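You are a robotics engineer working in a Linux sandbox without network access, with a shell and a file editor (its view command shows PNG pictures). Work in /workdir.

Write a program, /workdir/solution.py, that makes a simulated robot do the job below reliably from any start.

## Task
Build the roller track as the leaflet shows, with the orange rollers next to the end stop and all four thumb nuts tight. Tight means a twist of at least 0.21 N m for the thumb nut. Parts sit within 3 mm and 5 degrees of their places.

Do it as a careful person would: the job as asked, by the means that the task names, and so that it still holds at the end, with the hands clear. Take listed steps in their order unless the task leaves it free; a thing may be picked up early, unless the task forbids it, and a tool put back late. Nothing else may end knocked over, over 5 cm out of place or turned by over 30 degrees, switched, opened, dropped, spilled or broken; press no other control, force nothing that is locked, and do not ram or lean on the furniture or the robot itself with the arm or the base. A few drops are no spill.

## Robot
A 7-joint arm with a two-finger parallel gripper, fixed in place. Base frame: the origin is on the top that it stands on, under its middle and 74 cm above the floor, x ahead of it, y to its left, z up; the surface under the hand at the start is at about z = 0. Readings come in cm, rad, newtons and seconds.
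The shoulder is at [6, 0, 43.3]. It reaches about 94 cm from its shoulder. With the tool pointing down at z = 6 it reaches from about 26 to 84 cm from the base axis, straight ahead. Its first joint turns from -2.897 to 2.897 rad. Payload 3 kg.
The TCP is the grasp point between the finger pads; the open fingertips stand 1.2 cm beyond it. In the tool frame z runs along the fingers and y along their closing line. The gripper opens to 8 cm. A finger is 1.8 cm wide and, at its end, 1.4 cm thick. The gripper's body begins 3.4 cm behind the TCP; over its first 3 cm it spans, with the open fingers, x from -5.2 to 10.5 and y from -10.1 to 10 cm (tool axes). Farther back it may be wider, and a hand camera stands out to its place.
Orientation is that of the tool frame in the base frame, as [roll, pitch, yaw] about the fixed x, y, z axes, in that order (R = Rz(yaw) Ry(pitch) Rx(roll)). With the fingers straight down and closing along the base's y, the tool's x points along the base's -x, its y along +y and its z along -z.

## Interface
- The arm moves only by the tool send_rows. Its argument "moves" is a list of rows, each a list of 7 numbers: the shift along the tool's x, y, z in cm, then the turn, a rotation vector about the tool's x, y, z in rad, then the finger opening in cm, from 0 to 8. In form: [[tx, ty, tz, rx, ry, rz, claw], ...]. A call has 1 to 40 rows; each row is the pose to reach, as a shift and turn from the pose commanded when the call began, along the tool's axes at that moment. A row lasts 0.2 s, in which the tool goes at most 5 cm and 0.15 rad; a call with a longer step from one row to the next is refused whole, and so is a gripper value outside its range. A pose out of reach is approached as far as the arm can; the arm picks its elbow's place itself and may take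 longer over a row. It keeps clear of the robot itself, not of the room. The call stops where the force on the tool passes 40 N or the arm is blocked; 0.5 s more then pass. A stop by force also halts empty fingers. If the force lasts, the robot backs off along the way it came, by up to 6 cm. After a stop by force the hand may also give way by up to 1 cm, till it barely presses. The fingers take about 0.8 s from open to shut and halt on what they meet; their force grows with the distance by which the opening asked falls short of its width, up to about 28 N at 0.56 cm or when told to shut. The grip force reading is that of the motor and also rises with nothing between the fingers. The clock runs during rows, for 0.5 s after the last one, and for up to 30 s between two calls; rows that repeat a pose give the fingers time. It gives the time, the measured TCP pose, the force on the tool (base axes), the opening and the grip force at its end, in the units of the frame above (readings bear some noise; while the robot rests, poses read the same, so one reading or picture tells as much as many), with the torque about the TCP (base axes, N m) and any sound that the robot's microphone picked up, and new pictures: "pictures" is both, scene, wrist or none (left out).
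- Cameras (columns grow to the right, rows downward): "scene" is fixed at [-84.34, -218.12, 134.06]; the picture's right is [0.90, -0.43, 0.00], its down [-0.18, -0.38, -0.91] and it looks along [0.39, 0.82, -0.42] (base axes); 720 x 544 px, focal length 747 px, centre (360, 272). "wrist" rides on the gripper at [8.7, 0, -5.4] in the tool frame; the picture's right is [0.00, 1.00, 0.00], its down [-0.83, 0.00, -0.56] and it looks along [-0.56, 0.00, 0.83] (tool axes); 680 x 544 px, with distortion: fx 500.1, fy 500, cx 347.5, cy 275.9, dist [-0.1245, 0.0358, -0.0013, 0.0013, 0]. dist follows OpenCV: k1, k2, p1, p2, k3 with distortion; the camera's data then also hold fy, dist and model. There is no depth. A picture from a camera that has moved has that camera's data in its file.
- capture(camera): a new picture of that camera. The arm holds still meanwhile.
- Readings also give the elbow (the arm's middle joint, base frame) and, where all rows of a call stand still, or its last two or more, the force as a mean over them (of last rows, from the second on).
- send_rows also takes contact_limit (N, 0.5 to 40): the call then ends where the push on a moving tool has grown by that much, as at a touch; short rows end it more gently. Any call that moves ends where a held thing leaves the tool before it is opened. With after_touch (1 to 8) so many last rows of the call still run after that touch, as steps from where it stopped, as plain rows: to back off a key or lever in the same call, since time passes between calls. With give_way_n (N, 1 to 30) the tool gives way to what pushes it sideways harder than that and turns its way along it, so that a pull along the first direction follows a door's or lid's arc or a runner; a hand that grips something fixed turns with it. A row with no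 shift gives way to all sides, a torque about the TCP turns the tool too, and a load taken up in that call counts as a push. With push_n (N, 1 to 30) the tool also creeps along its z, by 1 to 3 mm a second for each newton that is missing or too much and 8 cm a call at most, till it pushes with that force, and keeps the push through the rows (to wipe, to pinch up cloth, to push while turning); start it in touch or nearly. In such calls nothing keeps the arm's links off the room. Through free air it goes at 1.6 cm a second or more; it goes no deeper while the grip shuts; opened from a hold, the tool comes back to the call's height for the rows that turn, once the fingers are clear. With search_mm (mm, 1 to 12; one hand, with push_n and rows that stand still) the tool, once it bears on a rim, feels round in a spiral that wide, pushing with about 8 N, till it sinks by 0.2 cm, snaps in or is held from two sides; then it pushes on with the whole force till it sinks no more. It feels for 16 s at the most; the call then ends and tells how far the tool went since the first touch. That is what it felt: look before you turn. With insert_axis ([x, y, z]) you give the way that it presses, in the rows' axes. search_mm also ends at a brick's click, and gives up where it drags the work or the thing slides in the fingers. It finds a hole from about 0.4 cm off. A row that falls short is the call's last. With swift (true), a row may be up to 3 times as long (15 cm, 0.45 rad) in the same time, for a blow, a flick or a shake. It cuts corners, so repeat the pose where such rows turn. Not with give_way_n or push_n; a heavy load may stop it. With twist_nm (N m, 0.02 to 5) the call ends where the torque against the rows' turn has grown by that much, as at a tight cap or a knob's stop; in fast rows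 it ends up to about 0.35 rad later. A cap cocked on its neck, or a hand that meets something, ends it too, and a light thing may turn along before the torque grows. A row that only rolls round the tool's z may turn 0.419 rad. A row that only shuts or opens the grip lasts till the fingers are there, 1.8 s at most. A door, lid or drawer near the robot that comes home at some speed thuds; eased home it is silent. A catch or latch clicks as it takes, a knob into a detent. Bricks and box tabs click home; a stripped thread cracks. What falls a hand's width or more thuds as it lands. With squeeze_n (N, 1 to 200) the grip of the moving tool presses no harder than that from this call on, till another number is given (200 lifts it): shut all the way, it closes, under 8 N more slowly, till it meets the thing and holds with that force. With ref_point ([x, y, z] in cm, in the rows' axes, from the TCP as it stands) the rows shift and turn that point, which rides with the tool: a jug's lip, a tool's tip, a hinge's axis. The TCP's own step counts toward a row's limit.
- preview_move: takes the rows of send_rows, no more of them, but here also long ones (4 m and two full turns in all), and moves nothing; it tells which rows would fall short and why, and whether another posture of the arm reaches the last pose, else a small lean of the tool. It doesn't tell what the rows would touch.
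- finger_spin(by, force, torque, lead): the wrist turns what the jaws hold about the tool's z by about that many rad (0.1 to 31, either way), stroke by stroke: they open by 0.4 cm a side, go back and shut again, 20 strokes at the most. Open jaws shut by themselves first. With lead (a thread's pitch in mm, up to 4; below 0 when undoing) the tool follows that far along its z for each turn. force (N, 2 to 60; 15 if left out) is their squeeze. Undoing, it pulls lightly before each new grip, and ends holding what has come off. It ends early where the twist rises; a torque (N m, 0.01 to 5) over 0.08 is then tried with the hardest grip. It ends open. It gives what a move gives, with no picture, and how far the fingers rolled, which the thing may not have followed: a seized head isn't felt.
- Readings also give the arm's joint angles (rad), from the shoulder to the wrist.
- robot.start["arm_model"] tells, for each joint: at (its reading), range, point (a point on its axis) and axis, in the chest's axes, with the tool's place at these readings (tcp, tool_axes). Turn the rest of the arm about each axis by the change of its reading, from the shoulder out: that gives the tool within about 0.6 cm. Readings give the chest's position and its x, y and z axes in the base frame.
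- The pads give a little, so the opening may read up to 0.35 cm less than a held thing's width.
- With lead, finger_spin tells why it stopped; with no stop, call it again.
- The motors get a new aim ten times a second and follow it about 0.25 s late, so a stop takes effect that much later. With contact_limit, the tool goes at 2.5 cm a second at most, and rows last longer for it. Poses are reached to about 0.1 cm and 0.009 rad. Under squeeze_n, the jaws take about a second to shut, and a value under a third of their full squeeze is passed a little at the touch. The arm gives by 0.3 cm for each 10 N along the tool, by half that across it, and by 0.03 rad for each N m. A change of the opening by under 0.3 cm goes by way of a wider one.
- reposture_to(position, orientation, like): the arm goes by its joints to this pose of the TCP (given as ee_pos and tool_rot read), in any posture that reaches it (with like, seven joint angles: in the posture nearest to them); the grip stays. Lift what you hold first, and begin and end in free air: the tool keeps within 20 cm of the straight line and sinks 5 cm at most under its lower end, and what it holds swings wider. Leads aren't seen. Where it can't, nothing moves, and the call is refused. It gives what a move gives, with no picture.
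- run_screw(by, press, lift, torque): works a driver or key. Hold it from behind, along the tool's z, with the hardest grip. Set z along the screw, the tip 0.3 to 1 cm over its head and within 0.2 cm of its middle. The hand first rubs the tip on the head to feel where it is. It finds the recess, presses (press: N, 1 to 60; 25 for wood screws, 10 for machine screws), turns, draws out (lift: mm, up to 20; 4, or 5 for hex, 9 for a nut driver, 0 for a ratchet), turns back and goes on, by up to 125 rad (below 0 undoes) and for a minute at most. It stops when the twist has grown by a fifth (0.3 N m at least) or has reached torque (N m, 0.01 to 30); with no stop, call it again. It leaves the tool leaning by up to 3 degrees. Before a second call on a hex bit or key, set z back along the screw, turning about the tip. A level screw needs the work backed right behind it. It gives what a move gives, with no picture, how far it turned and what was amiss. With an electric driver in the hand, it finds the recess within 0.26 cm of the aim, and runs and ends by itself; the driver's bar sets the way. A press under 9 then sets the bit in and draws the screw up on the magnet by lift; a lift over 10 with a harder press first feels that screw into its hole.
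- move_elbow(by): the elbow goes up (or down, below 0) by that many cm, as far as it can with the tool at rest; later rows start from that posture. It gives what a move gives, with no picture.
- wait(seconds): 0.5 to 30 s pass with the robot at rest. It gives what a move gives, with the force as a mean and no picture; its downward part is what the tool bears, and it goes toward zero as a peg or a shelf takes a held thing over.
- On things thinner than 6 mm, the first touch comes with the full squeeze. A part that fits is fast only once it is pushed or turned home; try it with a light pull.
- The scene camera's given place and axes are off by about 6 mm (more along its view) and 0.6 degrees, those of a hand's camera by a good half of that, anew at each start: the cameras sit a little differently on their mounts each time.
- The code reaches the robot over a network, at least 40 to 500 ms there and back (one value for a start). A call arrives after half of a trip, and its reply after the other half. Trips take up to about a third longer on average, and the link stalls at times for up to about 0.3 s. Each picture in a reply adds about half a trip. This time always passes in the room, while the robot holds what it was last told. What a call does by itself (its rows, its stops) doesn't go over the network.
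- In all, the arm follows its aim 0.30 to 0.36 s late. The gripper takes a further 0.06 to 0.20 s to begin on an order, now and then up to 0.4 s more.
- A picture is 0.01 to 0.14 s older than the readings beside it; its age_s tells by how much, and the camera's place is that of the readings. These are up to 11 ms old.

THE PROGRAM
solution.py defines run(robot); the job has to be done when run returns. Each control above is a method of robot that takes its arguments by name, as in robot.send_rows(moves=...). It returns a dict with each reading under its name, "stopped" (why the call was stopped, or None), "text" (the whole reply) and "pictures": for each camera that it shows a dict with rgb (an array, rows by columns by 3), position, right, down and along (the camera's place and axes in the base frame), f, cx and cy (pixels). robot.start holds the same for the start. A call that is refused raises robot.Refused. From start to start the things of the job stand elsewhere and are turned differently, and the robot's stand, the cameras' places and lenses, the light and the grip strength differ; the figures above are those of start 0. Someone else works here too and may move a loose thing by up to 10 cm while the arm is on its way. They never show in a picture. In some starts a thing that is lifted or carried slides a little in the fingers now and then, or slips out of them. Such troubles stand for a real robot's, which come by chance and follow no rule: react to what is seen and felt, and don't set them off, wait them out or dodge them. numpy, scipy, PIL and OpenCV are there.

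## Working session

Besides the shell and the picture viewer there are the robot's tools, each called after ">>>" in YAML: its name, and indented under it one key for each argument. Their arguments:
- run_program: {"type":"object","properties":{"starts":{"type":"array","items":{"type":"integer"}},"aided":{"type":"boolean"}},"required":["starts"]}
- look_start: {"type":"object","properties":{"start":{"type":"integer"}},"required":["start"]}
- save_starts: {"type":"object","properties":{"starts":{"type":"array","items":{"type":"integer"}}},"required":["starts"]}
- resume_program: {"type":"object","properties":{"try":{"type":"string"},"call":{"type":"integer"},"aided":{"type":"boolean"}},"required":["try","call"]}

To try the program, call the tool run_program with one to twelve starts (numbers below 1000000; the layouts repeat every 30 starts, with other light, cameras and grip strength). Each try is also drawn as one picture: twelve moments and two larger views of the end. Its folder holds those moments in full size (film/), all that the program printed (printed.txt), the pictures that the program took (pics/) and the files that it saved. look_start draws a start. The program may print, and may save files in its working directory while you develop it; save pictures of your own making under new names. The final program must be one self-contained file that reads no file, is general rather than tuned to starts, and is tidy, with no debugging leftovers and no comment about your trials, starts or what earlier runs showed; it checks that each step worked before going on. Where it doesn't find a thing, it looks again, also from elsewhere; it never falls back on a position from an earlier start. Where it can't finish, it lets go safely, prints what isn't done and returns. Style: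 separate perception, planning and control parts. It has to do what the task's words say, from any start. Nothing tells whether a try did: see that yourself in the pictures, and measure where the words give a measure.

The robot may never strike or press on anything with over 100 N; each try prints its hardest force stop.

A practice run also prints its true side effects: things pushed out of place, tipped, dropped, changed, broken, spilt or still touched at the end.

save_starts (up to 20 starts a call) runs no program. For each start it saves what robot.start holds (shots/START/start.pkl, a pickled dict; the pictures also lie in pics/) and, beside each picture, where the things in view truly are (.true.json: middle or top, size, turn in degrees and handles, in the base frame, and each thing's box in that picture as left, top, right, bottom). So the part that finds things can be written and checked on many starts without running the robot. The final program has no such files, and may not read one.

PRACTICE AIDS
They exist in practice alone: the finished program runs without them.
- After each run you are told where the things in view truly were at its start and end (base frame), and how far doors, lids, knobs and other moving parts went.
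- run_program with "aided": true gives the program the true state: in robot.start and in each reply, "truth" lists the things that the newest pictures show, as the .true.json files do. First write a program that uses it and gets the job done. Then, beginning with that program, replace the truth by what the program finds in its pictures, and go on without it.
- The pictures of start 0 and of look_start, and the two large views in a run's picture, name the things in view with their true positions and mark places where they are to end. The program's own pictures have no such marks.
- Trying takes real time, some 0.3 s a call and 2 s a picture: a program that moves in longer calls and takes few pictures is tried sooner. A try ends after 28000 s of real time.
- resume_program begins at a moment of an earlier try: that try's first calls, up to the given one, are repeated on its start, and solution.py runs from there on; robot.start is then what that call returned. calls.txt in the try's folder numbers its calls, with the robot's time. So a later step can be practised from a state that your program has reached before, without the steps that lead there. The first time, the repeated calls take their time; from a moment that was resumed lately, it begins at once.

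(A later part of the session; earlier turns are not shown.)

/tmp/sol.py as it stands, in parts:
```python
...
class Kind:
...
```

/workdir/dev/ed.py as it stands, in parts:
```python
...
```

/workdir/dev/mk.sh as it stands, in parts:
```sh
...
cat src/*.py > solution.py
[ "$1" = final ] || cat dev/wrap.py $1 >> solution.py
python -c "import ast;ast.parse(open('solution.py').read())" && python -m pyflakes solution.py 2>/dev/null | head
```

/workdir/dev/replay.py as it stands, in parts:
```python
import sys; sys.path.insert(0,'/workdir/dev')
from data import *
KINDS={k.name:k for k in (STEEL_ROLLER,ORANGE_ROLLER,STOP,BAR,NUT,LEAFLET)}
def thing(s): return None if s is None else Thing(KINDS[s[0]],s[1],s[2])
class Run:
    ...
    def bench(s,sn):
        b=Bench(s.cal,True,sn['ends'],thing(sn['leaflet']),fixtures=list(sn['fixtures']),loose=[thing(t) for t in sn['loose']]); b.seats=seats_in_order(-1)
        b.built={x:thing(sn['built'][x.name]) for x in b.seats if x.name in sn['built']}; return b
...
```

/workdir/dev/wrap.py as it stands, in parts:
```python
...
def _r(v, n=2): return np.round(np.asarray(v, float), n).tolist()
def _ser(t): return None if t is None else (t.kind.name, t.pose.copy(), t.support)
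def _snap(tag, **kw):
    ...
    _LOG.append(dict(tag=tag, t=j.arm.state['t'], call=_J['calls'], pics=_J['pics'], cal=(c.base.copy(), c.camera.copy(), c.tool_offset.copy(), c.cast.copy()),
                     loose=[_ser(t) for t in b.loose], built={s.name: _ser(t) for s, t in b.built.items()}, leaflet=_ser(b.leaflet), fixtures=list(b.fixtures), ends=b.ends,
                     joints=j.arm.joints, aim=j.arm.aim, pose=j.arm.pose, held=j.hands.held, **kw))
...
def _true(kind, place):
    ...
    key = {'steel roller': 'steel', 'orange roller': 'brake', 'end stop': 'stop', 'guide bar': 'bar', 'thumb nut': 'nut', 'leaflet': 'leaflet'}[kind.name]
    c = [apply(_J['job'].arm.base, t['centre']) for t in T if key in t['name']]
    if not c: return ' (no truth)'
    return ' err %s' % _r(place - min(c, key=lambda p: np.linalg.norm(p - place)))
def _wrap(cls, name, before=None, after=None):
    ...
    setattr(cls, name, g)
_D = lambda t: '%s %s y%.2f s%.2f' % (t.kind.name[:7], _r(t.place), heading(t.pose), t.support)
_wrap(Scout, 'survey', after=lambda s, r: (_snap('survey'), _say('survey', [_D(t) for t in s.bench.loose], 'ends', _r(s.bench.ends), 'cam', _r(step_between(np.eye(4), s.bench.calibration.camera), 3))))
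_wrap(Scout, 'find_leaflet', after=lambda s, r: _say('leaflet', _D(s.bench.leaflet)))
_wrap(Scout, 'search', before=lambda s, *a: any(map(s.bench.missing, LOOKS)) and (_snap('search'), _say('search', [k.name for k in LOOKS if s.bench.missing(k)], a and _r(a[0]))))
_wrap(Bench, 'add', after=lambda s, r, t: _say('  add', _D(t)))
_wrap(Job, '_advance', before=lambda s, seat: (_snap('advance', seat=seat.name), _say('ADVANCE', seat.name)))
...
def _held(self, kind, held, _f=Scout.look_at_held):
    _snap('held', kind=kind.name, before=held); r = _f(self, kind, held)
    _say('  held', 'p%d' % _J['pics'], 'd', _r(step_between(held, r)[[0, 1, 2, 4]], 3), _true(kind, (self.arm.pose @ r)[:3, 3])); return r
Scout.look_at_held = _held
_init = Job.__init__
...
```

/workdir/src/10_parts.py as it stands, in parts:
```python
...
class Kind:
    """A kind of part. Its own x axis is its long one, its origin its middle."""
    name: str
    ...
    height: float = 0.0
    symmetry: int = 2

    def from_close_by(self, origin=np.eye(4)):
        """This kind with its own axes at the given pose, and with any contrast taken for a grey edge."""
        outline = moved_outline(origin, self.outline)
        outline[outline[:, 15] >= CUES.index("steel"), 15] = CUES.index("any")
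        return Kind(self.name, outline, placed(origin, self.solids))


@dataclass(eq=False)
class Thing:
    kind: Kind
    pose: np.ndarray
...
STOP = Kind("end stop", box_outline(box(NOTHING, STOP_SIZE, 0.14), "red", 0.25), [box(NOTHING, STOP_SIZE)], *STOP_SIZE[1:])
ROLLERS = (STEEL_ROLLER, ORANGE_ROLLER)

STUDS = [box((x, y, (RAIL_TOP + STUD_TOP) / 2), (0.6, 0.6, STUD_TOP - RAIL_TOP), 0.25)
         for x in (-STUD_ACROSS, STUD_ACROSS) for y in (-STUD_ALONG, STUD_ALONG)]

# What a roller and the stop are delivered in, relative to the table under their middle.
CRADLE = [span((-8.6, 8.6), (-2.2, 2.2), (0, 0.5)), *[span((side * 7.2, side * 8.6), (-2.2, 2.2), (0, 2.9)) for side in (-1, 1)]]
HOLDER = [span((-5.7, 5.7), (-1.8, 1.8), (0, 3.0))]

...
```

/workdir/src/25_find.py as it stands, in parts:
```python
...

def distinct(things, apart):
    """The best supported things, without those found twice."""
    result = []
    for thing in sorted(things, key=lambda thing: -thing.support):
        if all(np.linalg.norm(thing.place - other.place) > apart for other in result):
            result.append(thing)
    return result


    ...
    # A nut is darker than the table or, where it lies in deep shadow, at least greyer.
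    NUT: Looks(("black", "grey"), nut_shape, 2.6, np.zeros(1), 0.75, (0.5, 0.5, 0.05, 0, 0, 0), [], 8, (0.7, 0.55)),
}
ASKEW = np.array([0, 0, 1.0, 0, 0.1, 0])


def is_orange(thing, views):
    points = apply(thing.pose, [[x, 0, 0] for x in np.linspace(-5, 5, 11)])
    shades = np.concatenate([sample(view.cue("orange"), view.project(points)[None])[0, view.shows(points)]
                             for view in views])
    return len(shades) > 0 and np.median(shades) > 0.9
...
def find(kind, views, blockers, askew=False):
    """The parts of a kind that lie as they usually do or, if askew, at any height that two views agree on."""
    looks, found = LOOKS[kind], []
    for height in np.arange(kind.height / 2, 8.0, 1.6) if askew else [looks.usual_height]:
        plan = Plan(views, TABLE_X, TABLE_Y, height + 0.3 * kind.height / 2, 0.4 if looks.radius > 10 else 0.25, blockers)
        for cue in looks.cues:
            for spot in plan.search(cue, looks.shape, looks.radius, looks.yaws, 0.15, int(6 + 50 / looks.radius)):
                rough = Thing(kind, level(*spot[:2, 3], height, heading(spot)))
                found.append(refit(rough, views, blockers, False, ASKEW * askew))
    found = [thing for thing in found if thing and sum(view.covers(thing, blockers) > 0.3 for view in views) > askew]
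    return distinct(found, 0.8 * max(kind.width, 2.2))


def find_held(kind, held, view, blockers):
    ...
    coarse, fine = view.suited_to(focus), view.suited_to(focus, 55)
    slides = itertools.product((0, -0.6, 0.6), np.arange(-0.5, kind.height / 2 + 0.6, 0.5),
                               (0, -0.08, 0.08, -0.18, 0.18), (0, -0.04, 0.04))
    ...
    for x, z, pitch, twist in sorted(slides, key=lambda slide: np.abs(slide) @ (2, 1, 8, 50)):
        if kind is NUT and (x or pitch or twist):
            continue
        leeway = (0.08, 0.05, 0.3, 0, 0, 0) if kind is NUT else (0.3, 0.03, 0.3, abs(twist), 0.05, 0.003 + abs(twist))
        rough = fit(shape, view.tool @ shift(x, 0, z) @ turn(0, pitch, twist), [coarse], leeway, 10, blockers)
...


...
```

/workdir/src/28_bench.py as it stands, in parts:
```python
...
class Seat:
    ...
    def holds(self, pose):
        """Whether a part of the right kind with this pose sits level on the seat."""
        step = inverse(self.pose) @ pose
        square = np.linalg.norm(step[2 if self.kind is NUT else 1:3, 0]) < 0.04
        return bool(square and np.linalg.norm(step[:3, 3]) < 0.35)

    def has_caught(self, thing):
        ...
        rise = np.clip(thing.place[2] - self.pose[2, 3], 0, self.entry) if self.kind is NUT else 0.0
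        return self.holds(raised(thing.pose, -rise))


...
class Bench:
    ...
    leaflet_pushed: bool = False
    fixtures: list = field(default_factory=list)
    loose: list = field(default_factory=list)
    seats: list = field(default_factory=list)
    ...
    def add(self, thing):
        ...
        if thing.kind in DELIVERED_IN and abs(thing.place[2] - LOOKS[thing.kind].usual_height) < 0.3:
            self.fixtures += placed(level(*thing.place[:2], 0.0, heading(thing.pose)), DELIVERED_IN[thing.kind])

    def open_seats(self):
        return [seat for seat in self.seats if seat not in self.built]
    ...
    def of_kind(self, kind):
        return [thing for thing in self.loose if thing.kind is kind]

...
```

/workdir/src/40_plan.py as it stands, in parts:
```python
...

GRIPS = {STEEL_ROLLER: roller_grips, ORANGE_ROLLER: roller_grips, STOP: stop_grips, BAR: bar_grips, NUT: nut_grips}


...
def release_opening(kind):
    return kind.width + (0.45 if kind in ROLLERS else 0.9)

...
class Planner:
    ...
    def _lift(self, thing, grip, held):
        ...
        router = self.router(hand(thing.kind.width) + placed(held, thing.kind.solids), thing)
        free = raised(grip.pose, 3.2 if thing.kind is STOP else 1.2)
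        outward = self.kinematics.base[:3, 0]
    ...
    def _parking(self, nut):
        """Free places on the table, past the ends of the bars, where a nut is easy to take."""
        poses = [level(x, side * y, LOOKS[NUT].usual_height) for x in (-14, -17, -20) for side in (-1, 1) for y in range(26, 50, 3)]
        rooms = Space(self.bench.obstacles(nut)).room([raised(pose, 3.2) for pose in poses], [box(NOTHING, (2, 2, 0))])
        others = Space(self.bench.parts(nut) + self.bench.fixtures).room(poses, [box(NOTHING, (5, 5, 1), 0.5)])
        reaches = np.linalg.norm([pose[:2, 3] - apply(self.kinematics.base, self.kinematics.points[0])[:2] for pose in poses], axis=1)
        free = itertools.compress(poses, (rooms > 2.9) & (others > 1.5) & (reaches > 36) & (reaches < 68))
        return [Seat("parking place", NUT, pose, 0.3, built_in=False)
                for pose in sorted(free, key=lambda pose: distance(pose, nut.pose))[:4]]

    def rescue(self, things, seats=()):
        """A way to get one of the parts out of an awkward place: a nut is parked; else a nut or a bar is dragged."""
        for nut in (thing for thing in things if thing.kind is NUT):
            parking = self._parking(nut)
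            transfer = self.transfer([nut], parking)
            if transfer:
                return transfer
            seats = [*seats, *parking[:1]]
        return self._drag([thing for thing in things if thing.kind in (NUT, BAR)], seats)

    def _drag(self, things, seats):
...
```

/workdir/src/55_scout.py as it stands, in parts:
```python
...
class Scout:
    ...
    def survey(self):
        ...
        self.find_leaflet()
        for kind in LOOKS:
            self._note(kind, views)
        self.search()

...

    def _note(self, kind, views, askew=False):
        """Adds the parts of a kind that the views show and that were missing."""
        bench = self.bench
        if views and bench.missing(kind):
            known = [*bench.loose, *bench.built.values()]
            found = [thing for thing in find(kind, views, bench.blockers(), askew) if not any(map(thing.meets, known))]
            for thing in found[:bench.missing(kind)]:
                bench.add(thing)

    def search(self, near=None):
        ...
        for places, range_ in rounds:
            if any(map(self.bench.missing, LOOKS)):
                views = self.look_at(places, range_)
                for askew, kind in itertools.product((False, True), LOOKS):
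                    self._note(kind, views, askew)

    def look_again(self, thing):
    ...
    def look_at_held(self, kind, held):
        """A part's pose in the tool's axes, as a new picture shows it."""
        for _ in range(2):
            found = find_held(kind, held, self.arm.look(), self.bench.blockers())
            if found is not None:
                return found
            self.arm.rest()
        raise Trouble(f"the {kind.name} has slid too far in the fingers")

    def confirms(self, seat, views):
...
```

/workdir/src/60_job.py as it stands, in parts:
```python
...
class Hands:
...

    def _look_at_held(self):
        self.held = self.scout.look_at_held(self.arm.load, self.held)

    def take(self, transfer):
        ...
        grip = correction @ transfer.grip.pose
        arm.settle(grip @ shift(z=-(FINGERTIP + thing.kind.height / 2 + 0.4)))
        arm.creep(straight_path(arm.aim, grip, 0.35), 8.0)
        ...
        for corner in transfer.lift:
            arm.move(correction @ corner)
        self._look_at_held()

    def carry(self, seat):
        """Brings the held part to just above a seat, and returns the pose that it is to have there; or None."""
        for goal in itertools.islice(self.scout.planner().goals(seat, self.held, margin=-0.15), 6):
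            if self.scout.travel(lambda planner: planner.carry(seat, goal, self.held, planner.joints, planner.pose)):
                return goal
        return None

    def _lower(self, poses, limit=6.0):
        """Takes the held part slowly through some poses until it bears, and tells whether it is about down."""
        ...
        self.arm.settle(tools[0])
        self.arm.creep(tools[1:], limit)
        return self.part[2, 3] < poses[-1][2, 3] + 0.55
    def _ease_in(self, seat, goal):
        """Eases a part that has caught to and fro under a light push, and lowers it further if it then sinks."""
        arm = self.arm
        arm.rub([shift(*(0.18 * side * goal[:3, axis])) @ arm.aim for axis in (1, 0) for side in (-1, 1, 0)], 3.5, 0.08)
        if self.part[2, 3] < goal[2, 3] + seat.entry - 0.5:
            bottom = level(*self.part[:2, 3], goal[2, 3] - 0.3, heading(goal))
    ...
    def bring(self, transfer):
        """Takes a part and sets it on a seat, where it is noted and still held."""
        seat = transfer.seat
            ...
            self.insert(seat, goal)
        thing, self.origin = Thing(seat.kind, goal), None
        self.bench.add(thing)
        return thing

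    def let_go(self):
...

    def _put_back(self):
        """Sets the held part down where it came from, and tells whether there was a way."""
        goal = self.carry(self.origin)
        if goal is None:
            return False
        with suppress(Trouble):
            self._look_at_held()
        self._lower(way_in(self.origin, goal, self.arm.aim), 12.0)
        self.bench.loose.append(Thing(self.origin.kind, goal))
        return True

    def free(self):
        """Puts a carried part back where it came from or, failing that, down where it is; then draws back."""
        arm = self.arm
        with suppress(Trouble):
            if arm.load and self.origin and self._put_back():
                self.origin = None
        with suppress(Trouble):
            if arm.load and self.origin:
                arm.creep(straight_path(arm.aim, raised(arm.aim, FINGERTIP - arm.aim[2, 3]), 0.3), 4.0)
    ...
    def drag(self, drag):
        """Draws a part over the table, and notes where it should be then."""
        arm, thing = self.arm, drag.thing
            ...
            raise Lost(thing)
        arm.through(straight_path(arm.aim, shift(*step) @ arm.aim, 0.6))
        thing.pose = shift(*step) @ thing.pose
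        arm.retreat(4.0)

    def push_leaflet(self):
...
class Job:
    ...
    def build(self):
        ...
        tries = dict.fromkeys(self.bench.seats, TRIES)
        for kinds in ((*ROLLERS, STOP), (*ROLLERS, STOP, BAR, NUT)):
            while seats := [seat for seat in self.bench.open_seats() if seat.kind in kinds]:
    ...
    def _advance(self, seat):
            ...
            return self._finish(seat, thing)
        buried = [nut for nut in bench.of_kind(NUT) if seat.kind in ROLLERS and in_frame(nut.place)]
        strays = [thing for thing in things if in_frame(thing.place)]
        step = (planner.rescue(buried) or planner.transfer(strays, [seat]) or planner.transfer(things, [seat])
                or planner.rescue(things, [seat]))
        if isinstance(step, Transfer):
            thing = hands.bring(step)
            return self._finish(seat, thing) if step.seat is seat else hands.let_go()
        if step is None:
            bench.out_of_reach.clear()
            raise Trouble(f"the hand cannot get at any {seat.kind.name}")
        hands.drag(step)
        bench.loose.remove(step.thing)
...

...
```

```bash
cd /workdir && cat > /tmp/e2.py <<'EOF'
import sys; sys.path.insert(0,'/workdir/dev')
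from ed import sub
# ---- kinds
sub('10','''    """A kind of part. Its own x axis is its long one, its origin its middle."""''','''    """A kind of part, as it lies: its origin is its middle, and the fingers take it across its width, along y."""''')
sub('10','''    symmetry: int = 2

''','''    symmetry: int = 2
    fallen_from: "Kind" = None

    @property
    def upright(self):
        return self.fallen_from or self

    def fallen(self, attitude, width, height, symmetry):
        """This kind as it lies when it has fallen over."""
        return Kind(self.name, moved_outline(attitude, self.outline), placed(attitude, self.solids), width, height, symmetry, self)

''')
sub('10','''ROLLERS = (STEEL_ROLLER, ORANGE_ROLLER)
''','''ROLLERS = (STEEL_ROLLER, ORANGE_ROLLER)
PARTS = (*ROLLERS, STOP, BAR, NUT)

NUT_ON_EDGE = NUT.fallen(turn(y=np.pi / 2), NUT.width, NUT.width, 1)
NUT_ON_HEAD = NUT.fallen(turn(y=np.pi), NUT.width, NUT.height, 2)
FLAT_STOP = STOP.fallen(turn(x=np.pi / 2), STOP.height, STOP.width, 2)
UPENDED_STOP = STOP.fallen(turn(y=np.pi / 2), STOP.width, STOP_SIZE[0], 2)
''')
# ---- looks
sub('25','''    NUT: Looks(("black", "grey"), nut_shape, 2.6, np.zeros(1), 0.75, (0.5, 0.5, 0.05, 0, 0, 0), [], 8, (0.7, 0.55)),
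}''','''    NUT: Looks(("black", "grey"), nut_shape, 2.6, np.zeros(1), 0.75, (0.5, 0.5, 0.05, 0, 0, 0), [], 8, (0.7, 0.55)),
    NUT_ON_HEAD: Looks(("black", "grey"), nut_shape, 2.6, np.zeros(1), 0.75, (0.5, 0.5, 0.05, 0, 0, 0), [], 8, (0.7, 0.55)),
    NUT_ON_EDGE: Looks(("black", "grey"), strip_shape(1.0, 2.4, (1.9, 2.5), (1.6, 2.2)), 2.6, half_turn(15), 1.3,
                       (0.5, 0.5, 0.05, 0, 0, 0.3), [np.pi * np.eye(6)[5]], 8, (0.7, 0.55)),
    FLAT_STOP: Looks(("red",), strip_shape(15, 6, (4.5, 5.5), (9.2, 10.5)), 12, half_turn(4), 0.25,
                     (1, 1, 0.05, 0, 0, 0.1), either_way(1, 1.0), 14, (0.65, 0.55)),
    UPENDED_STOP: Looks(("red",), strip_shape(6, 1.0, (4.5, 5.5), (6, 8)), 10, half_turn(6), 8.88,
                        (1, 1, 0.04, 0.02, 0.004, 0.1), either_way(1, 1.0), 20, (0.65, 0.55)),
}''')
sub('25','''        if kind is NUT and (x or pitch or twist):
            continue
        leeway = (0.08, 0.05, 0.3, 0, 0, 0) if kind is NUT else''','''        if kind.upright is NUT and (x or pitch or twist):
            continue
        leeway = (0.08, 0.05, 0.3, 0, 0, 0) if kind.upright is NUT else''')
sub('25','np.arange(-0.5, kind.height / 2 + 0.6, 0.5)','np.arange(-0.5, min(kind.height / 2, 4) + 0.6, 0.5)')
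sub('25','''    looks, found = LOOKS[kind], []
    for height in np.arange(kind.height / 2, 8.0, 1.6) if askew else [looks.usual_height]:
        plan = Plan(views, TABLE_X, TABLE_Y, height + 0.3 * kind.height / 2, 0.4 if looks.radius > 10 else 0.25, blockers)
        for cue in looks.cues:
            for spot in plan.search(cue, looks.shape, looks.radius, looks.yaws, 0.15, int(6 + 50 / looks.radius)):
                rough = Thing(kind, level(*spot[:2, 3], height, heading(spot)))
                found.append(refit(rough, views, blockers, False, ASKEW * askew))
    found = [thing for thing in found if thing and sum(view.covers(thing, blockers) > 0.3 for view in views) > askew]
    return distinct(found, 0.8 * max(kind.width, 2.2))
''','''    looks, found = LOOKS[kind], []
    for height in np.arange(kind.height / 2, 8.0, 1.6) if askew else [looks.usual_height]:
        plan = Plan(views, TABLE_X, TABLE_Y, height + 0.3 * kind.height / 2, 0.4 if looks.radius > 9 else 0.25, blockers)
        for cue in looks.cues:
            for spot in plan.search(cue, looks.shape, looks.radius, looks.yaws, 0.15, int(6 + 50 / looks.radius)):
                rough = Thing(kind, level(*spot[:2, 3], height, heading(spot)))
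                found.append(refit(rough, views, blockers, False, ASKEW * askew))
    return [thing for thing in found if thing and sum(view.covers(thing, blockers) > 0.3 for view in views) > askew]
''')
sub('25','''def distinct(things, apart):
    """The best supported things, without those found twice."""
    result = []
    for thing in sorted(things, key=lambda thing: -thing.support):
        if all(np.linalg.norm(thing.place - other.place) > apart for other in result):
            result.append(thing)
    return result
''','''def distinct(things):
    """The best supported things, without those found twice; in doubt, a part stands upright."""
    result = []
    for thing in sorted(things, key=lambda thing: 0.05 * bool(thing.kind.fallen_from) - thing.support):
        if all(np.linalg.norm(thing.place - other.place) > 0.8 * max(thing.kind.width, 2.2) for other in result):
            result.append(thing)
    return result
''')
# ---- bench
sub('28','''        """Whether a part of the right kind with this pose sits level on the seat."""
        step = inverse(self.pose) @ pose
''','''        """Whether a part of the right kind with this pose sits level on the seat."""
        if not self.built_in:
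            return pose[2, 3] < self.pose[2, 3] + 0.6
        step = inverse(self.pose) @ pose
''')
sub('28','''        return self.holds(raised(thing.pose, -rise))''','''        return thing.kind is self.kind and self.holds(raised(thing.pose, -rise))''')
sub('28','''    fixtures: list = field(default_factory=list)
''','''    delivered: dict = field(default_factory=dict)
    fixtures: list = field(default_factory=list)
''')
sub('28','''            self.fixtures += placed(level(*thing.place[:2], 0.0, heading(thing.pose)), DELIVERED_IN[thing.kind])
''','''            self.fixtures += placed(level(*thing.place[:2], 0.0, heading(thing.pose)), DELIVERED_IN[thing.kind])
            self.delivered.setdefault(thing.kind, thing)
''')
sub('28','''if thing.kind is kind]''','''if thing.kind.upright is kind]''')
# ---- scout
sub('55','''        for kind in LOOKS:
            self._note(kind, views)
''','''        for kind in PARTS:
            self._note([kind], views)
''')
sub('55','''    def _note(self, kind, views, askew=False):
        """Adds the parts of a kind that the views show and that were missing."""
        bench = self.bench
        if views and bench.missing(kind):
            known = [*bench.loose, *bench.built.values()]
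            found = [thing for thing in find(kind, views, bench.blockers(), askew) if not any(map(thing.meets, known))]
            for thing in found[:bench.missing(kind)]:
                bench.add(thing)
''','''    def _note(self, kinds, views, askew=False):
        """Adds the missing parts that the views show; the kinds are the ways in which one sort of part may lie."""
        bench = self.bench
        missing = bench.missing(kinds[0].upright)
        if views and missing:
            known = [*bench.loose, *bench.built.values()]
            found = distinct([thing for kind in kinds for thing in find(kind, views, bench.blockers(), askew)])
            for thing in [thing for thing in found if not any(map(thing.meets, known))][:missing]:
                bench.add(thing)
''')
sub('55','''            if any(map(self.bench.missing, LOOKS)):
                views = self.look_at(places, range_)
                for askew, kind in itertools.product((False, True), LOOKS):
                    self._note(kind, views, askew)
''','''            if any(map(self.bench.missing, PARTS)):
                views = self.look_at(places, range_)
                for askew, part in itertools.product((False, True), PARTS):
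                    self._note([kind for kind in LOOKS if kind.upright is part], views, askew)
''')
sub('dev/wrap.py','any(map(s.bench.missing, LOOKS))','any(map(s.bench.missing, PARTS))')
sub('dev/wrap.py','for k in LOOKS if s.bench.missing(k)','for k in PARTS if s.bench.missing(k)')
# ---- plan
sub('40','''GRIPS = {STEEL_ROLLER: roller_grips, ORANGE_ROLLER: roller_grips, STOP: stop_grips, BAR: bar_grips, NUT: nut_grips}
''','''def fallen_nut_grips(nut):
    """The more the hand leans, the further it can turn the nut over."""
    grips = []
    for yaw, pitch in itertools.product(np.arange(8) * np.pi / 4 if nut.kind is NUT_ON_HEAD else (0, np.pi), (-0.5, 0.8, 0)):
        tips = 0.5 * np.cos(pitch) + 0.9 * abs(np.sin(pitch))
        pose = grip_on(nut, 0.25 * (nut.kind is NUT_ON_EDGE), max(tips - nut.kind.height / 2 + 0.25, -0.1), yaw, pitch)
        grips += [Grip(pose @ shift(z=0.5 - FINGERTIP), opening, 0.2 * (5 - opening) + (not pitch)) for opening in (5.0, 3.5)]
    return grips


def flat_stop_grips(stop):
    """The fingertips go down to the table on both sides of the plate."""
    return [Grip(grip_on(stop, offset * np.cos(yaw), FINGERTIP - 0.15, yaw), 8.0, 0.1 * abs(offset))
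            for offset in (0, -2, 2) for yaw in (np.pi, 0)]


def upended_stop_grips(stop):
    """The hand comes in aslant over an upper corner."""
    return [Grip(grip_on(stop, -2.4 * np.cos(yaw) * np.sign(pitch), 6.9, yaw, pitch), 2.6, -pitch)
            for yaw in (np.pi, 0) for pitch in (0.8, -0.7)]


GRIPS = {STEEL_ROLLER: roller_grips, ORANGE_ROLLER: roller_grips, STOP: stop_grips, BAR: bar_grips, NUT: nut_grips,
         NUT_ON_EDGE: fallen_nut_grips, NUT_ON_HEAD: fallen_nut_grips,
         FLAT_STOP: flat_stop_grips, UPENDED_STOP: upended_stop_grips}
''')
sub('40','''    return kind.width + (0.45 if kind in ROLLERS else 0.9)''','''    return min(kind.width + (0.45 if kind in ROLLERS else 0.9), 8.0)''')
sub('40','''3.2 if thing.kind is STOP else 1.2''','''3.2 if thing.kind.upright is STOP else 1.2''')
sub('40','''        return [Seat("parking place", NUT, pose, 0.3, built_in=False)
                for pose in sorted(free, key=lambda pose: distance(pose, nut.pose))[:4]]

    def rescue(self, things, seats=()):
        """A way to get one of the parts out of an awkward place: a nut is parked; else a nut or a bar is dragged."""
        for nut in (thing for thing in things if thing.kind is NUT):
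            parking = self._parking(nut)
            transfer = self.transfer([nut], parking)
            if transfer:
                return transfer
            seats = [*seats, *parking[:1]]
        return self._drag([thing for thing in things if thing.kind in (NUT, BAR)], seats)
''','''        return [Seat("parking place", nut.kind, raised(pose, LOOKS[nut.kind].usual_height), 0.3, built_in=False)
                for pose in sorted(free, key=lambda pose: distance(pose, nut.pose))[:4]]

    def righting(self, thing):
        """Places on which a fallen part stands a quarter turn nearer to upright: on the table, or in its holder."""
        if thing.kind.upright is NUT:
            height = 1.45 if thing.kind is NUT_ON_HEAD else 0.95
            poses = [level(*seat.pose[:2, 3], height, yaw) @ turn(y=-1.3)
                     for seat in self._parking(thing)[::3] for yaw in np.arange(8) * np.pi / 4]
            return [Seat("parking place", thing.kind, pose, 0.3, built_in=False) for pose in poses]
        if STOP not in self.bench.delivered:
            return []
        holder = self.bench.delivered[STOP].pose
        if thing.kind is FLAT_STOP:
            holder = raised(holder, (UPENDED_STOP.height - STOP.height) / 2) @ turn(z=np.pi / 2)
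        return [Seat("stop's holder", thing.kind, holder @ turn(z=yaw) @ turn(y=-np.pi / 2), 2.5, built_in=False)
                for yaw in (0, np.pi)]

    def next_step(self, things, seat):
        """The transfer of one of the parts to a seat or, failing that, a step that leads to one; or None."""
        upright = [thing for thing in things if thing.kind is seat.kind]
        steps = [(self.transfer, [thing for thing in upright if in_frame(thing.place)], [seat]),
                 (self.transfer, upright, [seat]), (self.rescue, upright, [seat])]
        for thing in (thing for thing in things if thing.kind.fallen_from):
            steps += [(plan, [thing], self.righting(thing)) for plan in (self.transfer, self.rescue)]
        return next(filter(None, (plan(things, seats) for plan, things, seats in steps)), None)

    def rescue(self, things, seats=()):
        """A way to get one of the parts out of an awkward place: a nut is parked; else the part is dragged."""
        for nut in (thing for thing in things if thing.kind.upright is NUT):
            parking = self._parking(nut)
            transfer = self.transfer([nut], parking)
            if transfer:
                return transfer
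            seats = [*seats, *parking[:1]]
        return self._drag([thing for thing in things if thing.kind in (NUT, NUT_ON_HEAD, BAR, FLAT_STOP)], seats)
''')
sub('40','''        poses = [level(x, side * y, LOOKS[NUT].usual_height) for x in (-14, -17, -20) for side in (-1, 1) for y in range(26, 50, 3)]
        rooms = Space(self.bench.obstacles(nut)).room([raised(pose, 3.2) for pose in poses], [box(NOTHING, (2, 2, 0))])
        others = Space(self.bench.parts(nut) + self.bench.fixtures).room(poses, [box(NOTHING, (5, 5, 1), 0.5)])
''','''        poses = [level(x, side * y, 0.0) for x in (-14, -17, -20) for side in (-1, 1) for y in range(26, 50, 3)]
        rooms = Space(self.bench.obstacles(nut)).room(poses, [box((0, 0, 4), (2, 2, 0))])
        others = Space(self.bench.parts(nut) + self.bench.fixtures).room(poses, [box((0, 0, 0.8), (5, 5, 1), 0.5)])
''')
# ---- hands
sub('60','''    def _look_at_held(self):
        self.held = self.scout.look_at_held(self.arm.load, self.held)
''','''    def _look_at_held(self, seat):
        """Corrects the held part's pose; only a part that is to be built in must be seen."""
        found = self.scout.look_at_held(self.arm.load, self.held)
        if found is None and seat.built_in:
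            raise Trouble(f"the {seat.kind.name} has slid too far in the fingers")
        self.held = self.held if found is None else found
''')
sub('55','''        """A part's pose in the tool's axes, as a new picture shows it."""
        for _ in range(2):
            found = find_held(kind, held, self.arm.look(), self.bench.blockers())
            if found is not None:
                return found
            self.arm.rest()
        raise Trouble(f"the {kind.name} has slid too far in the fingers")
''','''        """A part's pose in the tool's axes, as a new picture shows it; or None."""
        for _ in range(2):
            found = find_held(kind, held, self.arm.look(), self.bench.blockers())
            if found is not None:
                return found
            self.arm.rest()
        return None
''')
sub('dev/wrap.py','''r = _f(self, kind, held)
    _say(''','''r = _f(self, kind, held)
    if r is None: _say('  held NOT SEEN p%d' % _J['pics']); return r
    _say(''')
sub('60','''        arm.settle(grip @ shift(z=-(FINGERTIP + thing.kind.height / 2 + 0.4)))''','''        arm.settle(grip @ shift(z=-min(FINGERTIP + thing.kind.height / 2 + 0.4, 5.5)))''')
sub('60','''            arm.move(correction @ corner)
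        self._look_at_held()
''','''            arm.move(correction @ corner)
        self._look_at_held(transfer.seat)
''')
sub('60','''            self._look_at_held()
            if not self.scout.planner().has_room(seat, goal @ inverse(self.held), margin=-0.3):
                raise Trouble(f"the {seat.kind.name} has slid too far in the fingers")
            if not self._lower(way_in(seat, goal @ shift(*offset), arm.aim)) and seat.kind is not STOP:
                self._ease_in(seat, goal)
            self._look_at_held()
            if seat.holds(self.part):
                return
            arm.move(raised(arm.aim, goal[2, 3] + seat.entry + 0.9 - self.part[2, 3] + 8 * abs(self.part[2, 0])))
''','''            self._look_at_held(seat)
            if not self.scout.planner().has_room(seat, goal @ inverse(self.held), margin=-0.3):
                raise Trouble(f"the {seat.kind.name} has slid too far in the fingers")
            is_down = self._lower(way_in(seat, shift(*offset) @ goal, arm.aim))
            if not is_down and seat.built_in and seat.kind is not STOP:
                self._ease_in(seat, goal)
            self._look_at_held(seat)
            if seat.holds(self.part):
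                return
            tilt = abs(self.part[2, 0] - goal[2, 0])
            arm.move(raised(arm.aim, goal[2, 3] + seat.entry + 0.9 - self.part[2, 3] + 8 * tilt))
''')
sub('60','''    def _lower(self, poses, limit=6.0):''','''    def _lower(self, poses):''')
sub('60','''        self.arm.creep(tools[1:], limit)''','''        self.arm.creep(tools[1:], 6.0)''')
sub('60','''        """Takes a part and sets it on a seat, where it is noted and still held."""''','''        """Takes a part and sets it on a seat, where it is still held."""''')
sub('60','''        thing, self.origin = Thing(seat.kind, goal), None
        self.bench.add(thing)
        return thing
''','''        self.origin = None
        return Thing(seat.kind, goal)
''')
sub('60','''    def _put_back(self):
        """Sets the held part down where it came from, and tells whether there was a way."""
        goal = self.carry(self.origin)
        if goal is None:
            return False
        with suppress(Trouble):
            self._look_at_held()
        self._lower(way_in(self.origin, goal, self.arm.aim), 12.0)
        self.bench.loose.append(Thing(self.origin.kind, goal))
        return True

    def free(self):
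        """Puts a carried part back where it came from or, failing that, down where it is; then draws back."""
        arm = self.arm
        with suppress(Trouble):
            if arm.load and self.origin and self._put_back():
                self.origin = None
''','''    def _put_back(self):
        self.arm.move(raised(self.arm.aim, 2.0))
        goal = self.carry(self.origin)
        if goal is not None:
            self.insert(self.origin, goal)
            self.origin = None

    def free(self):
        """Puts a carried part back where it came from or, failing that, down where it is; then draws back."""
        arm = self.arm
        with suppress(Trouble):
            if arm.load and self.origin:
                self._put_back()
''')
sub('60','''            self._look_at_held()
            arm.settle(raised(goal, seat.entry + 0.4) @ inverse(self.held))
            arm.feel_for_hole()
            if self.part[2, 3] < goal[2, 3] + seat.entry - 0.22:
''','''            self._look_at_held(seat)
            self._lower(straight_path(raised(goal, seat.entry + 0.5), raised(goal, 0.1), 0.08))
            if self.part[2, 3] > on_stud:
                arm.feel_for_hole()
            if self.part[2, 3] < on_stud:
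''')
sub('60','''        arm = self.arm
        for _ in range(4):
''','''        arm, on_stud = self.arm, goal[2, 3] + seat.entry - 0.22
        for _ in range(4):
''')
sub('60','''        arm.through(straight_path(arm.aim, shift(*step) @ arm.aim, 0.6))
        thing.pose = shift(*step) @ thing.pose
        arm.retreat(4.0)
''','''        if arm.creep(straight_path(arm.aim, shift(*step) @ arm.aim, 0.3), 20.0):
            self.bench.out_of_reach.append(drag.touch)
        self.bench.loose.remove(thing)
        arm.retreat(4.0)
        return thing.place + step
''')
sub('60','''        """Draws a part over the table, and notes where it should be then."""''','''        """Draws a part over the table, and returns the place where it should be then."""''')
sub('60','''        buried = [nut for nut in bench.of_kind(NUT) if seat.kind in ROLLERS and in_frame(nut.place)]
        strays = [thing for thing in things if in_frame(thing.place)]
        step = (planner.rescue(buried) or planner.transfer(strays, [seat]) or planner.transfer(things, [seat])
                or planner.rescue(things, [seat]))
        if isinstance(step, Transfer):
            thing = hands.bring(step)
            return self._finish(seat, thing) if step.seat is seat else hands.let_go()
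        if step is None:
            bench.out_of_reach.clear()
            raise Trouble(f"the hand cannot get at any {seat.kind.name}")
        hands.drag(step)
        bench.loose.remove(step.thing)
        return self.scout.search(step.thing.place)
''','''        buried = [nut for nut in bench.of_kind(NUT) if seat.kind in ROLLERS and in_frame(nut.place)]
        step = planner.rescue(buried) or planner.next_step(things, seat)
        if step is None:
            bench.out_of_reach.clear()
            raise Trouble(f"the hand cannot get at any {seat.kind.name}")
        if isinstance(step, Drag):
            return self.scout.search(hands.drag(step))
        thing = hands.bring(step)
        if step.seat is seat:
            bench.add(thing)
            return self._finish(seat, thing)
        hands.let_go()
        return self.scout.search(thing.place)
''')
sub('60','''for kinds in ((*ROLLERS, STOP), (*ROLLERS, STOP, BAR, NUT)):''','''for kinds in ((*ROLLERS, STOP), PARTS):''')
sub('dev/wrap.py',"def _ser(t): return None if t is None else (t.kind.name, t.pose.copy(), t.support)",
"_KN = {NUT_ON_EDGE: 'edge nut', NUT_ON_HEAD: 'head nut', FLAT_STOP: 'flat stop', UPENDED_STOP: 'upended stop'}\n_N = lambda k: _KN.get(k, k.name)\ndef _ser(t): return None if t is None else (_N(t.kind), t.pose.copy(), t.support)")
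sub('dev/wrap.py',"(t.kind.name[:7], _r(t.place), heading(t.pose), t.support)","(_N(t.kind)[:7], _r(t.place), heading(t.pose), t.support) + (' tilt %s' % _r(t.pose[2, :2]) if t.pose[2, 2] < .999 else '')")
sub('dev/wrap.py',"_snap('held', kind=kind.name,","_snap('held', kind=_N(kind),")
sub('dev/wrap.py',"fixtures=list(b.fixtures),","fixtures=list(b.fixtures), delivered=[_ser(t) for t in b.delivered.values()],")
sub('dev/wrap.py',"""    c = [apply(_J['job'].arm.base, t['centre']) for t in T if key in t['name']]
    if not c: return ' (no truth)'
    return ' err %s' % _r(place - min(c, key=lambda p: np.linalg.norm(p - place)))""","""    c = [(apply(_J['job'].arm.base, t['centre']), t.get('tilt', 0)) for t in T if key in t['name']]
    if not c: return ' (no truth)'
    p, tilt = min(c, key=lambda p: np.linalg.norm(p[0] - place))
    return ' err %s' % _r(place - p) + (' TILT %d' % tilt if tilt > 4 and kind not in ROLLERS else '')""")
sub('dev/wrap.py',"_say('  add', _D(t))","_say('  add', _D(t), _true(t.kind, t.place) if len(s.built) or _J.get('dropped') else '')")
sub('dev/replay.py',"def thing(s)","KINDS.update({'edge nut':NUT_ON_EDGE,'head nut':NUT_ON_HEAD,'flat stop':FLAT_STOP,'upended stop':UPENDED_STOP})\ndef thing(s)")
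sub('dev/replay.py',"b.seats=seats_in_order(-1)","b.seats=seats_in_order(-1); b.delivered={thing(t).kind:thing(t) for t in sn.get('delivered',[])}")
EOF
python /tmp/e2.py && sh dev/mk.sh && grep -n "_put_back\|'bring'" dev/wrap.py | cut -c1-120
```

```text
72:for _n in ('insert', 'carry', 'start_nut', 'tighten_nut', 'push_leaflet', 'bring'): _wrap(Hands, _n)
76:_wrap(Hands, '_put_back', before=lambda s: _say(' PUT BACK'))
```

```bash
cd /workdir && cat > /tmp/t11.py <<'EOF'
import sys; sys.path.insert(0,'/workdir/dev')
from replay import *
rng=np.random.default_rng(int(sys.argv[1]))
NAME={NUT_ON_EDGE:'edge',NUT_ON_HEAD:'head',FLAT_STOP:'flat',UPENDED_STOP:'upended'}
for name in sys.argv[3:]:
    R=Run(name)
    for kind in [k for k in NAME if NAME[k] in sys.argv[2]]:
        key='thumb nut' if kind.upright is NUT else 'end stop'
        sn=[s for s in R.snaps if s['tag']=='advance' and s['seat'].startswith(key)][0]
        for rep in range(1 if kind is UPENDED_STOP else 2):
            P=R.planner(sn); b=P.bench
            old=b.of_kind(kind.upright)[0]
            if kind.upright is STOP: b.delivered={STOP:old}
            b.loose.remove(old)
            for _ in range(100):
                pose=level(rng.uniform(-26,-12),rng.uniform(18,42) if kind.upright is NUT else rng.uniform(-42,-20),LOOKS[kind].usual_height,rng.uniform(-3.14,3.14))
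                if kind is UPENDED_STOP: pose=raised(old.pose,4.55); break
                if Space(b.obstacles()).room([raised(pose,.3)],kind.solids)[0]>0.1: break
            t=Thing(kind,pose); b.loose.append(t)
            seat=[s for s in b.seats if s.kind is kind.upright][0]
            t0=time.time(); step=P.next_step([t],seat)
            if isinstance(step,Transfer): d='grip %s -> %s %s tilt %.2f'%(step_between(t.pose@turn(x=np.pi),step.grip.pose).round(1),step.seat.name,step.seat.pose[:3,3].round(1),step.seat.pose[2,0])
            elif step: d='drag %s'%(step.end[:3,3]-step.touch[:3,3])
            else: d='NONE'
            print(name,NAME[kind],t.place.round(0),'%.1f'%heading(pose),'%.0fs'%(time.time()-t0),d,flush=True)
EOF
OMP_NUM_THREADS=1 timeout 500 python /tmp/t11.py 0 edge,head,flat,upended 024_start5 024_start14 024_start17
```

```text
024_start5 edge [-17.  24.   1.] -2.9 0s grip [ 0.8  0.  -0.4  1.2  0.  -2.9] -> parking place [-20.  26.   1.] tilt 0.96
024_start5 edge [-26.  38.   1.] 2.6 0s grip [ 0.6  0.  -0.5  0.  -0.5 -0. ] -> parking place [-20.  35.   1.] tilt 0.96
024_start5 head [-18.  36.   1.] 0.3 0s grip [ 0.  -0.3 -0.9 -0.4 -0.4 -1.5] -> parking place [-20.   35.    1.4] tilt 0.96
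024_start5 head [-14.  19.   1.] 1.4 0s grip [ 0.4 -0.4 -0.9 -0.9  0.4  2.2] -> parking place [-20.   26.    1.4] tilt 0.96
024_start5 flat [-24. -27.   0.] 0.9 1s NONE
024_start5 flat [-25. -26.   0.] 0.7 1s NONE
024_start5 upended [-14. -34.   9.] -1.6 0s NONE
024_start14 edge [-15.  30.   1.] 2.7 0s grip [ 0.6  0.  -0.5  0.  -0.5  0. ] -> parking place [-14.  29.   1.] tilt 0.96
024_start14 edge [-25.  38.   1.] -2.7 0s NONE
024_start14 head [-18.  24.   1.] -1.6 0s grip [-0.4  0.4 -0.9  0.3  0.8 -0.7] -> parking place [-14.   29.    1.4] tilt 0.96
024_start14 head [-15.  31.   1.] -1.3 0s grip [-0.3  0.  -0.9 -0.8  0.  -3. ] -> parking place [-14.   32.    1.4] tilt 0.96
024_start14 flat [-26. -34.   0.] -2.6 1s NONE
024_start14 flat [-25. -31.   0.] 1.5 1s NONE
024_start14 upended [-14. -34.   9.] -1.6 0s NONE
024_start17 edge [-16.  20.   1.] -0.7 0s grip [ 0.2  0.  -0.6  0.   0.  -3.1] -> parking place [-17.   44.    1.3] tilt 0.00
024_start17 edge [-15.  40.   1.] -2.3 0s grip [ 0.6  0.  -0.5  0.  -0.5 -0. ] -> parking place [-14.  44.   1.] tilt 0.96
024_start17 head [-25.  20.   1.] 2.3 3s NONE
024_start17 head [-17.  30.   1.] -2.1 0s grip [-0.   0.5 -0.9  0.6  0.6 -1.5] -> parking place [-17.   44.    1.4] tilt 0.96
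024_start17 flat [-26. -38.   0.] 2.4 0s grip [ 0.  0. -1.  0.  0.  0.] -> stop's holder [-14.5 -34.    8.9] tilt 1.00
024_start17 flat [-24. -35.   0.] 1.4 0s grip [ 0.   0.  -1.   0.   0.  -3.1] -> stop's holder [-14.5 -34.    8.9] tilt 1.00
024_start17 upended [-14. -34.   9.] -1.6 0s grip [-2.4  0.  -6.9  0.   0.8  0. ] -> stop's holder [-14.5 -34.    4.3] tilt 1.00
```

```bash
cd /workdir && cat > /tmp/t12.py <<'EOF'
import sys; sys.path.insert(0,'/workdir/dev')
from replay import *
for name in sys.argv[1:]:
    R=Run(name)
    sn=[s for s in R.snaps if s['tag']=='advance' and s['seat'].startswith('end stop')][0]
    P=R.planner(sn); b=P.bench; old=b.of_kind(STOP)[0]; b.delivered={STOP:old}; b.loose.remove(old)
    print(name,'base',P.kinematics.base[:2,3].round(1),'ends',b.ends,[t.place.round(0)[:2].tolist() for t in b.of_kind(BAR)])
    t=Thing(FLAT_STOP,level(-20,-44,.25,0)); sp=Space(b.obstacles())
    for seat in P.righting(t):
        out=[]
        for pitch in (-.5,-.3,0,.3,.6):
            for yaw in (0,np.pi):
                held=in_hand(grip_on(t,0,1.05,yaw,pitch),t.pose); tool=seat.pose@inverse(held)
                room=sp.room([raised(tool,r) for r in (.1,1,2,3,4)],hand(8.)).min()
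                if tool[2,2]<.05: out.append('p%.1f z%s cam%.1f room%.1f ik%d'%(pitch,tool[:3,2].round(1),tool[2,0],room,len(P.kinematics.postures(tool,P.joints))))
        print('  flat',*out,sep='\n     ')
    t=Thing(UPENDED_STOP,raised(old.pose,4.55))
    for g in upended_stop_grips(t):
        held=in_hand(g.pose,t.pose)
        print('  up',g.pose[:3,2].round(1),'cam%.1f'%g.pose[2,0],'palm %.1f'%Space(t.solids).room([g.pose],PALM)[0],'ik',[len(P.kinematics.postures(g.pose@shift(z=-r),P.joints)) for r in (0,5.5,8)],
          [('%.1f'%(tool:=s.pose@inverse(held))[2,2],'%.1f'%sp.room([tool],hand(1.5))[0],len(P.kinematics.postures(tool,P.joints))) for s in P.righting(t)])
EOF
OMP_NUM_THREADS=1 timeout 500 python /tmp/t12.py 024_start5 024_start14 | cut -c1-150
```

```text
024_start5 base [-40.  -14.4] ends [np.float64(-60.0), np.float64(60.0)] [[-22.0, 10.0], [-15.0, -1.0]]
  flat
     p-0.5 z[ 0.9 -0.  -0.5] cam0.9 room-0.2 ik2
     p-0.3 z[ 1.  -0.  -0.3] cam1.0 room-1.3 ik2
     p0.0 z[ 1. -0. -0.] cam1.0 room-2.8 ik2
     p0.0 z[ 1. -0. -0.] cam-1.0 room-2.8 ik4
     p0.3 z[ 1.  -0.  -0.3] cam-1.0 room-1.3 ik1
     p0.6 z[ 0.8 -0.  -0.6] cam-0.8 room-0.2 ik2
  flat
     p-0.5 z[-0.9  0.  -0.5] cam0.9 room3.0 ik1
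     p-0.3 z[-1.   0.  -0.3] cam1.0 room2.4 ik1
     p0.0 z[-1.  0.  0.] cam1.0 room0.1 ik1
     p0.0 z[-1.  0.  0.] cam-1.0 room-2.1 ik1
     p0.3 z[-1.   0.  -0.3] cam-1.0 room-0.2 ik1
     p0.6 z[-0.8  0.  -0.6] cam-0.8 room2.5 ik1
  up [-0.   0.7 -0.7] cam0.7 palm 1.5 ik [1, 1, 1] [('-0.7', '-0.1', 3), ('-0.7', '-3.8', 1)]
  up [-0.  -0.6 -0.8] cam-0.6 palm 1.5 ik [1, 1, 1] [('0.6', '-9.1', 1), ('0.6', '-9.1', 0)]
  up [-0.  -0.7 -0.7] cam0.7 palm 1.5 ik [1, 1, 1] [('0.7', '-9.3', 0), ('0.7', '-9.3', 0)]
  up [-0.   0.6 -0.8] cam-0.6 palm 1.5 ik [1, 2, 2] [('-0.6', '-0.2', 3), ('-0.6', '-5.4', 1)]
024_start14 base [-40.  -24.4] ends [np.float64(-60.5), np.float64(60.5)] [[-20.0, 0.0], [-14.0, -4.0]]
  flat
     p-0.5 z[ 0.9  0.  -0.5] cam0.9 room-8.5 ik1
     p-0.3 z[ 1.   0.  -0.3] cam1.0 room-9.6 ik3
     p0.0 z[ 1.  0. -0.] cam1.0 room-8.4 ik4
     p0.0 z[ 1.  0. -0.] cam-1.0 room-8.4 ik2
     p0.3 z[ 1.   0.  -0.3] cam-1.0 room-9.6 ik2
     p0.6 z[ 0.8  0.  -0.6] cam-0.8 room-7.7 ik0
  flat
     p-0.5 z[-0.9 -0.  -0.5] cam0.9 room3.0 ik1
     p-0.3 z[-1.  -0.  -0.3] cam1.0 room2.4 ik1
     p0.0 z[-1. -0.  0.] cam1.0 room0.1 ik1
     p0.0 z[-1. -0.  0.] cam-1.0 room-2.1 ik1
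     p0.3 z[-1.  -0.  -0.3] cam-1.0 room-0.2 ik1
     p0.6 z[-0.8 -0.  -0.6] cam-0.8 room2.5 ik1
  up [-0.   0.7 -0.7] cam0.7 palm 1.5 ik [1, 1, 1] [('-0.7', '-2.1', 3), ('-0.7', '-3.2', 1)]
  up [-0.  -0.6 -0.8] cam-0.6 palm 1.5 ik [1, 1, 0] [('0.6', '-9.1', 1), ('0.6', '-9.1', 0)]
  up [ 0.  -0.7 -0.7] cam0.7 palm 1.5 ik [1, 0, 0] [('0.7', '-9.3', 0), ('0.7', '-9.3', 0)]
  up [-0.   0.6 -0.8] cam-0.6 palm 1.5 ik [1, 1, 1] [('-0.6', '-2.5', 4), ('-0.6', '-4.8', 1)]
```

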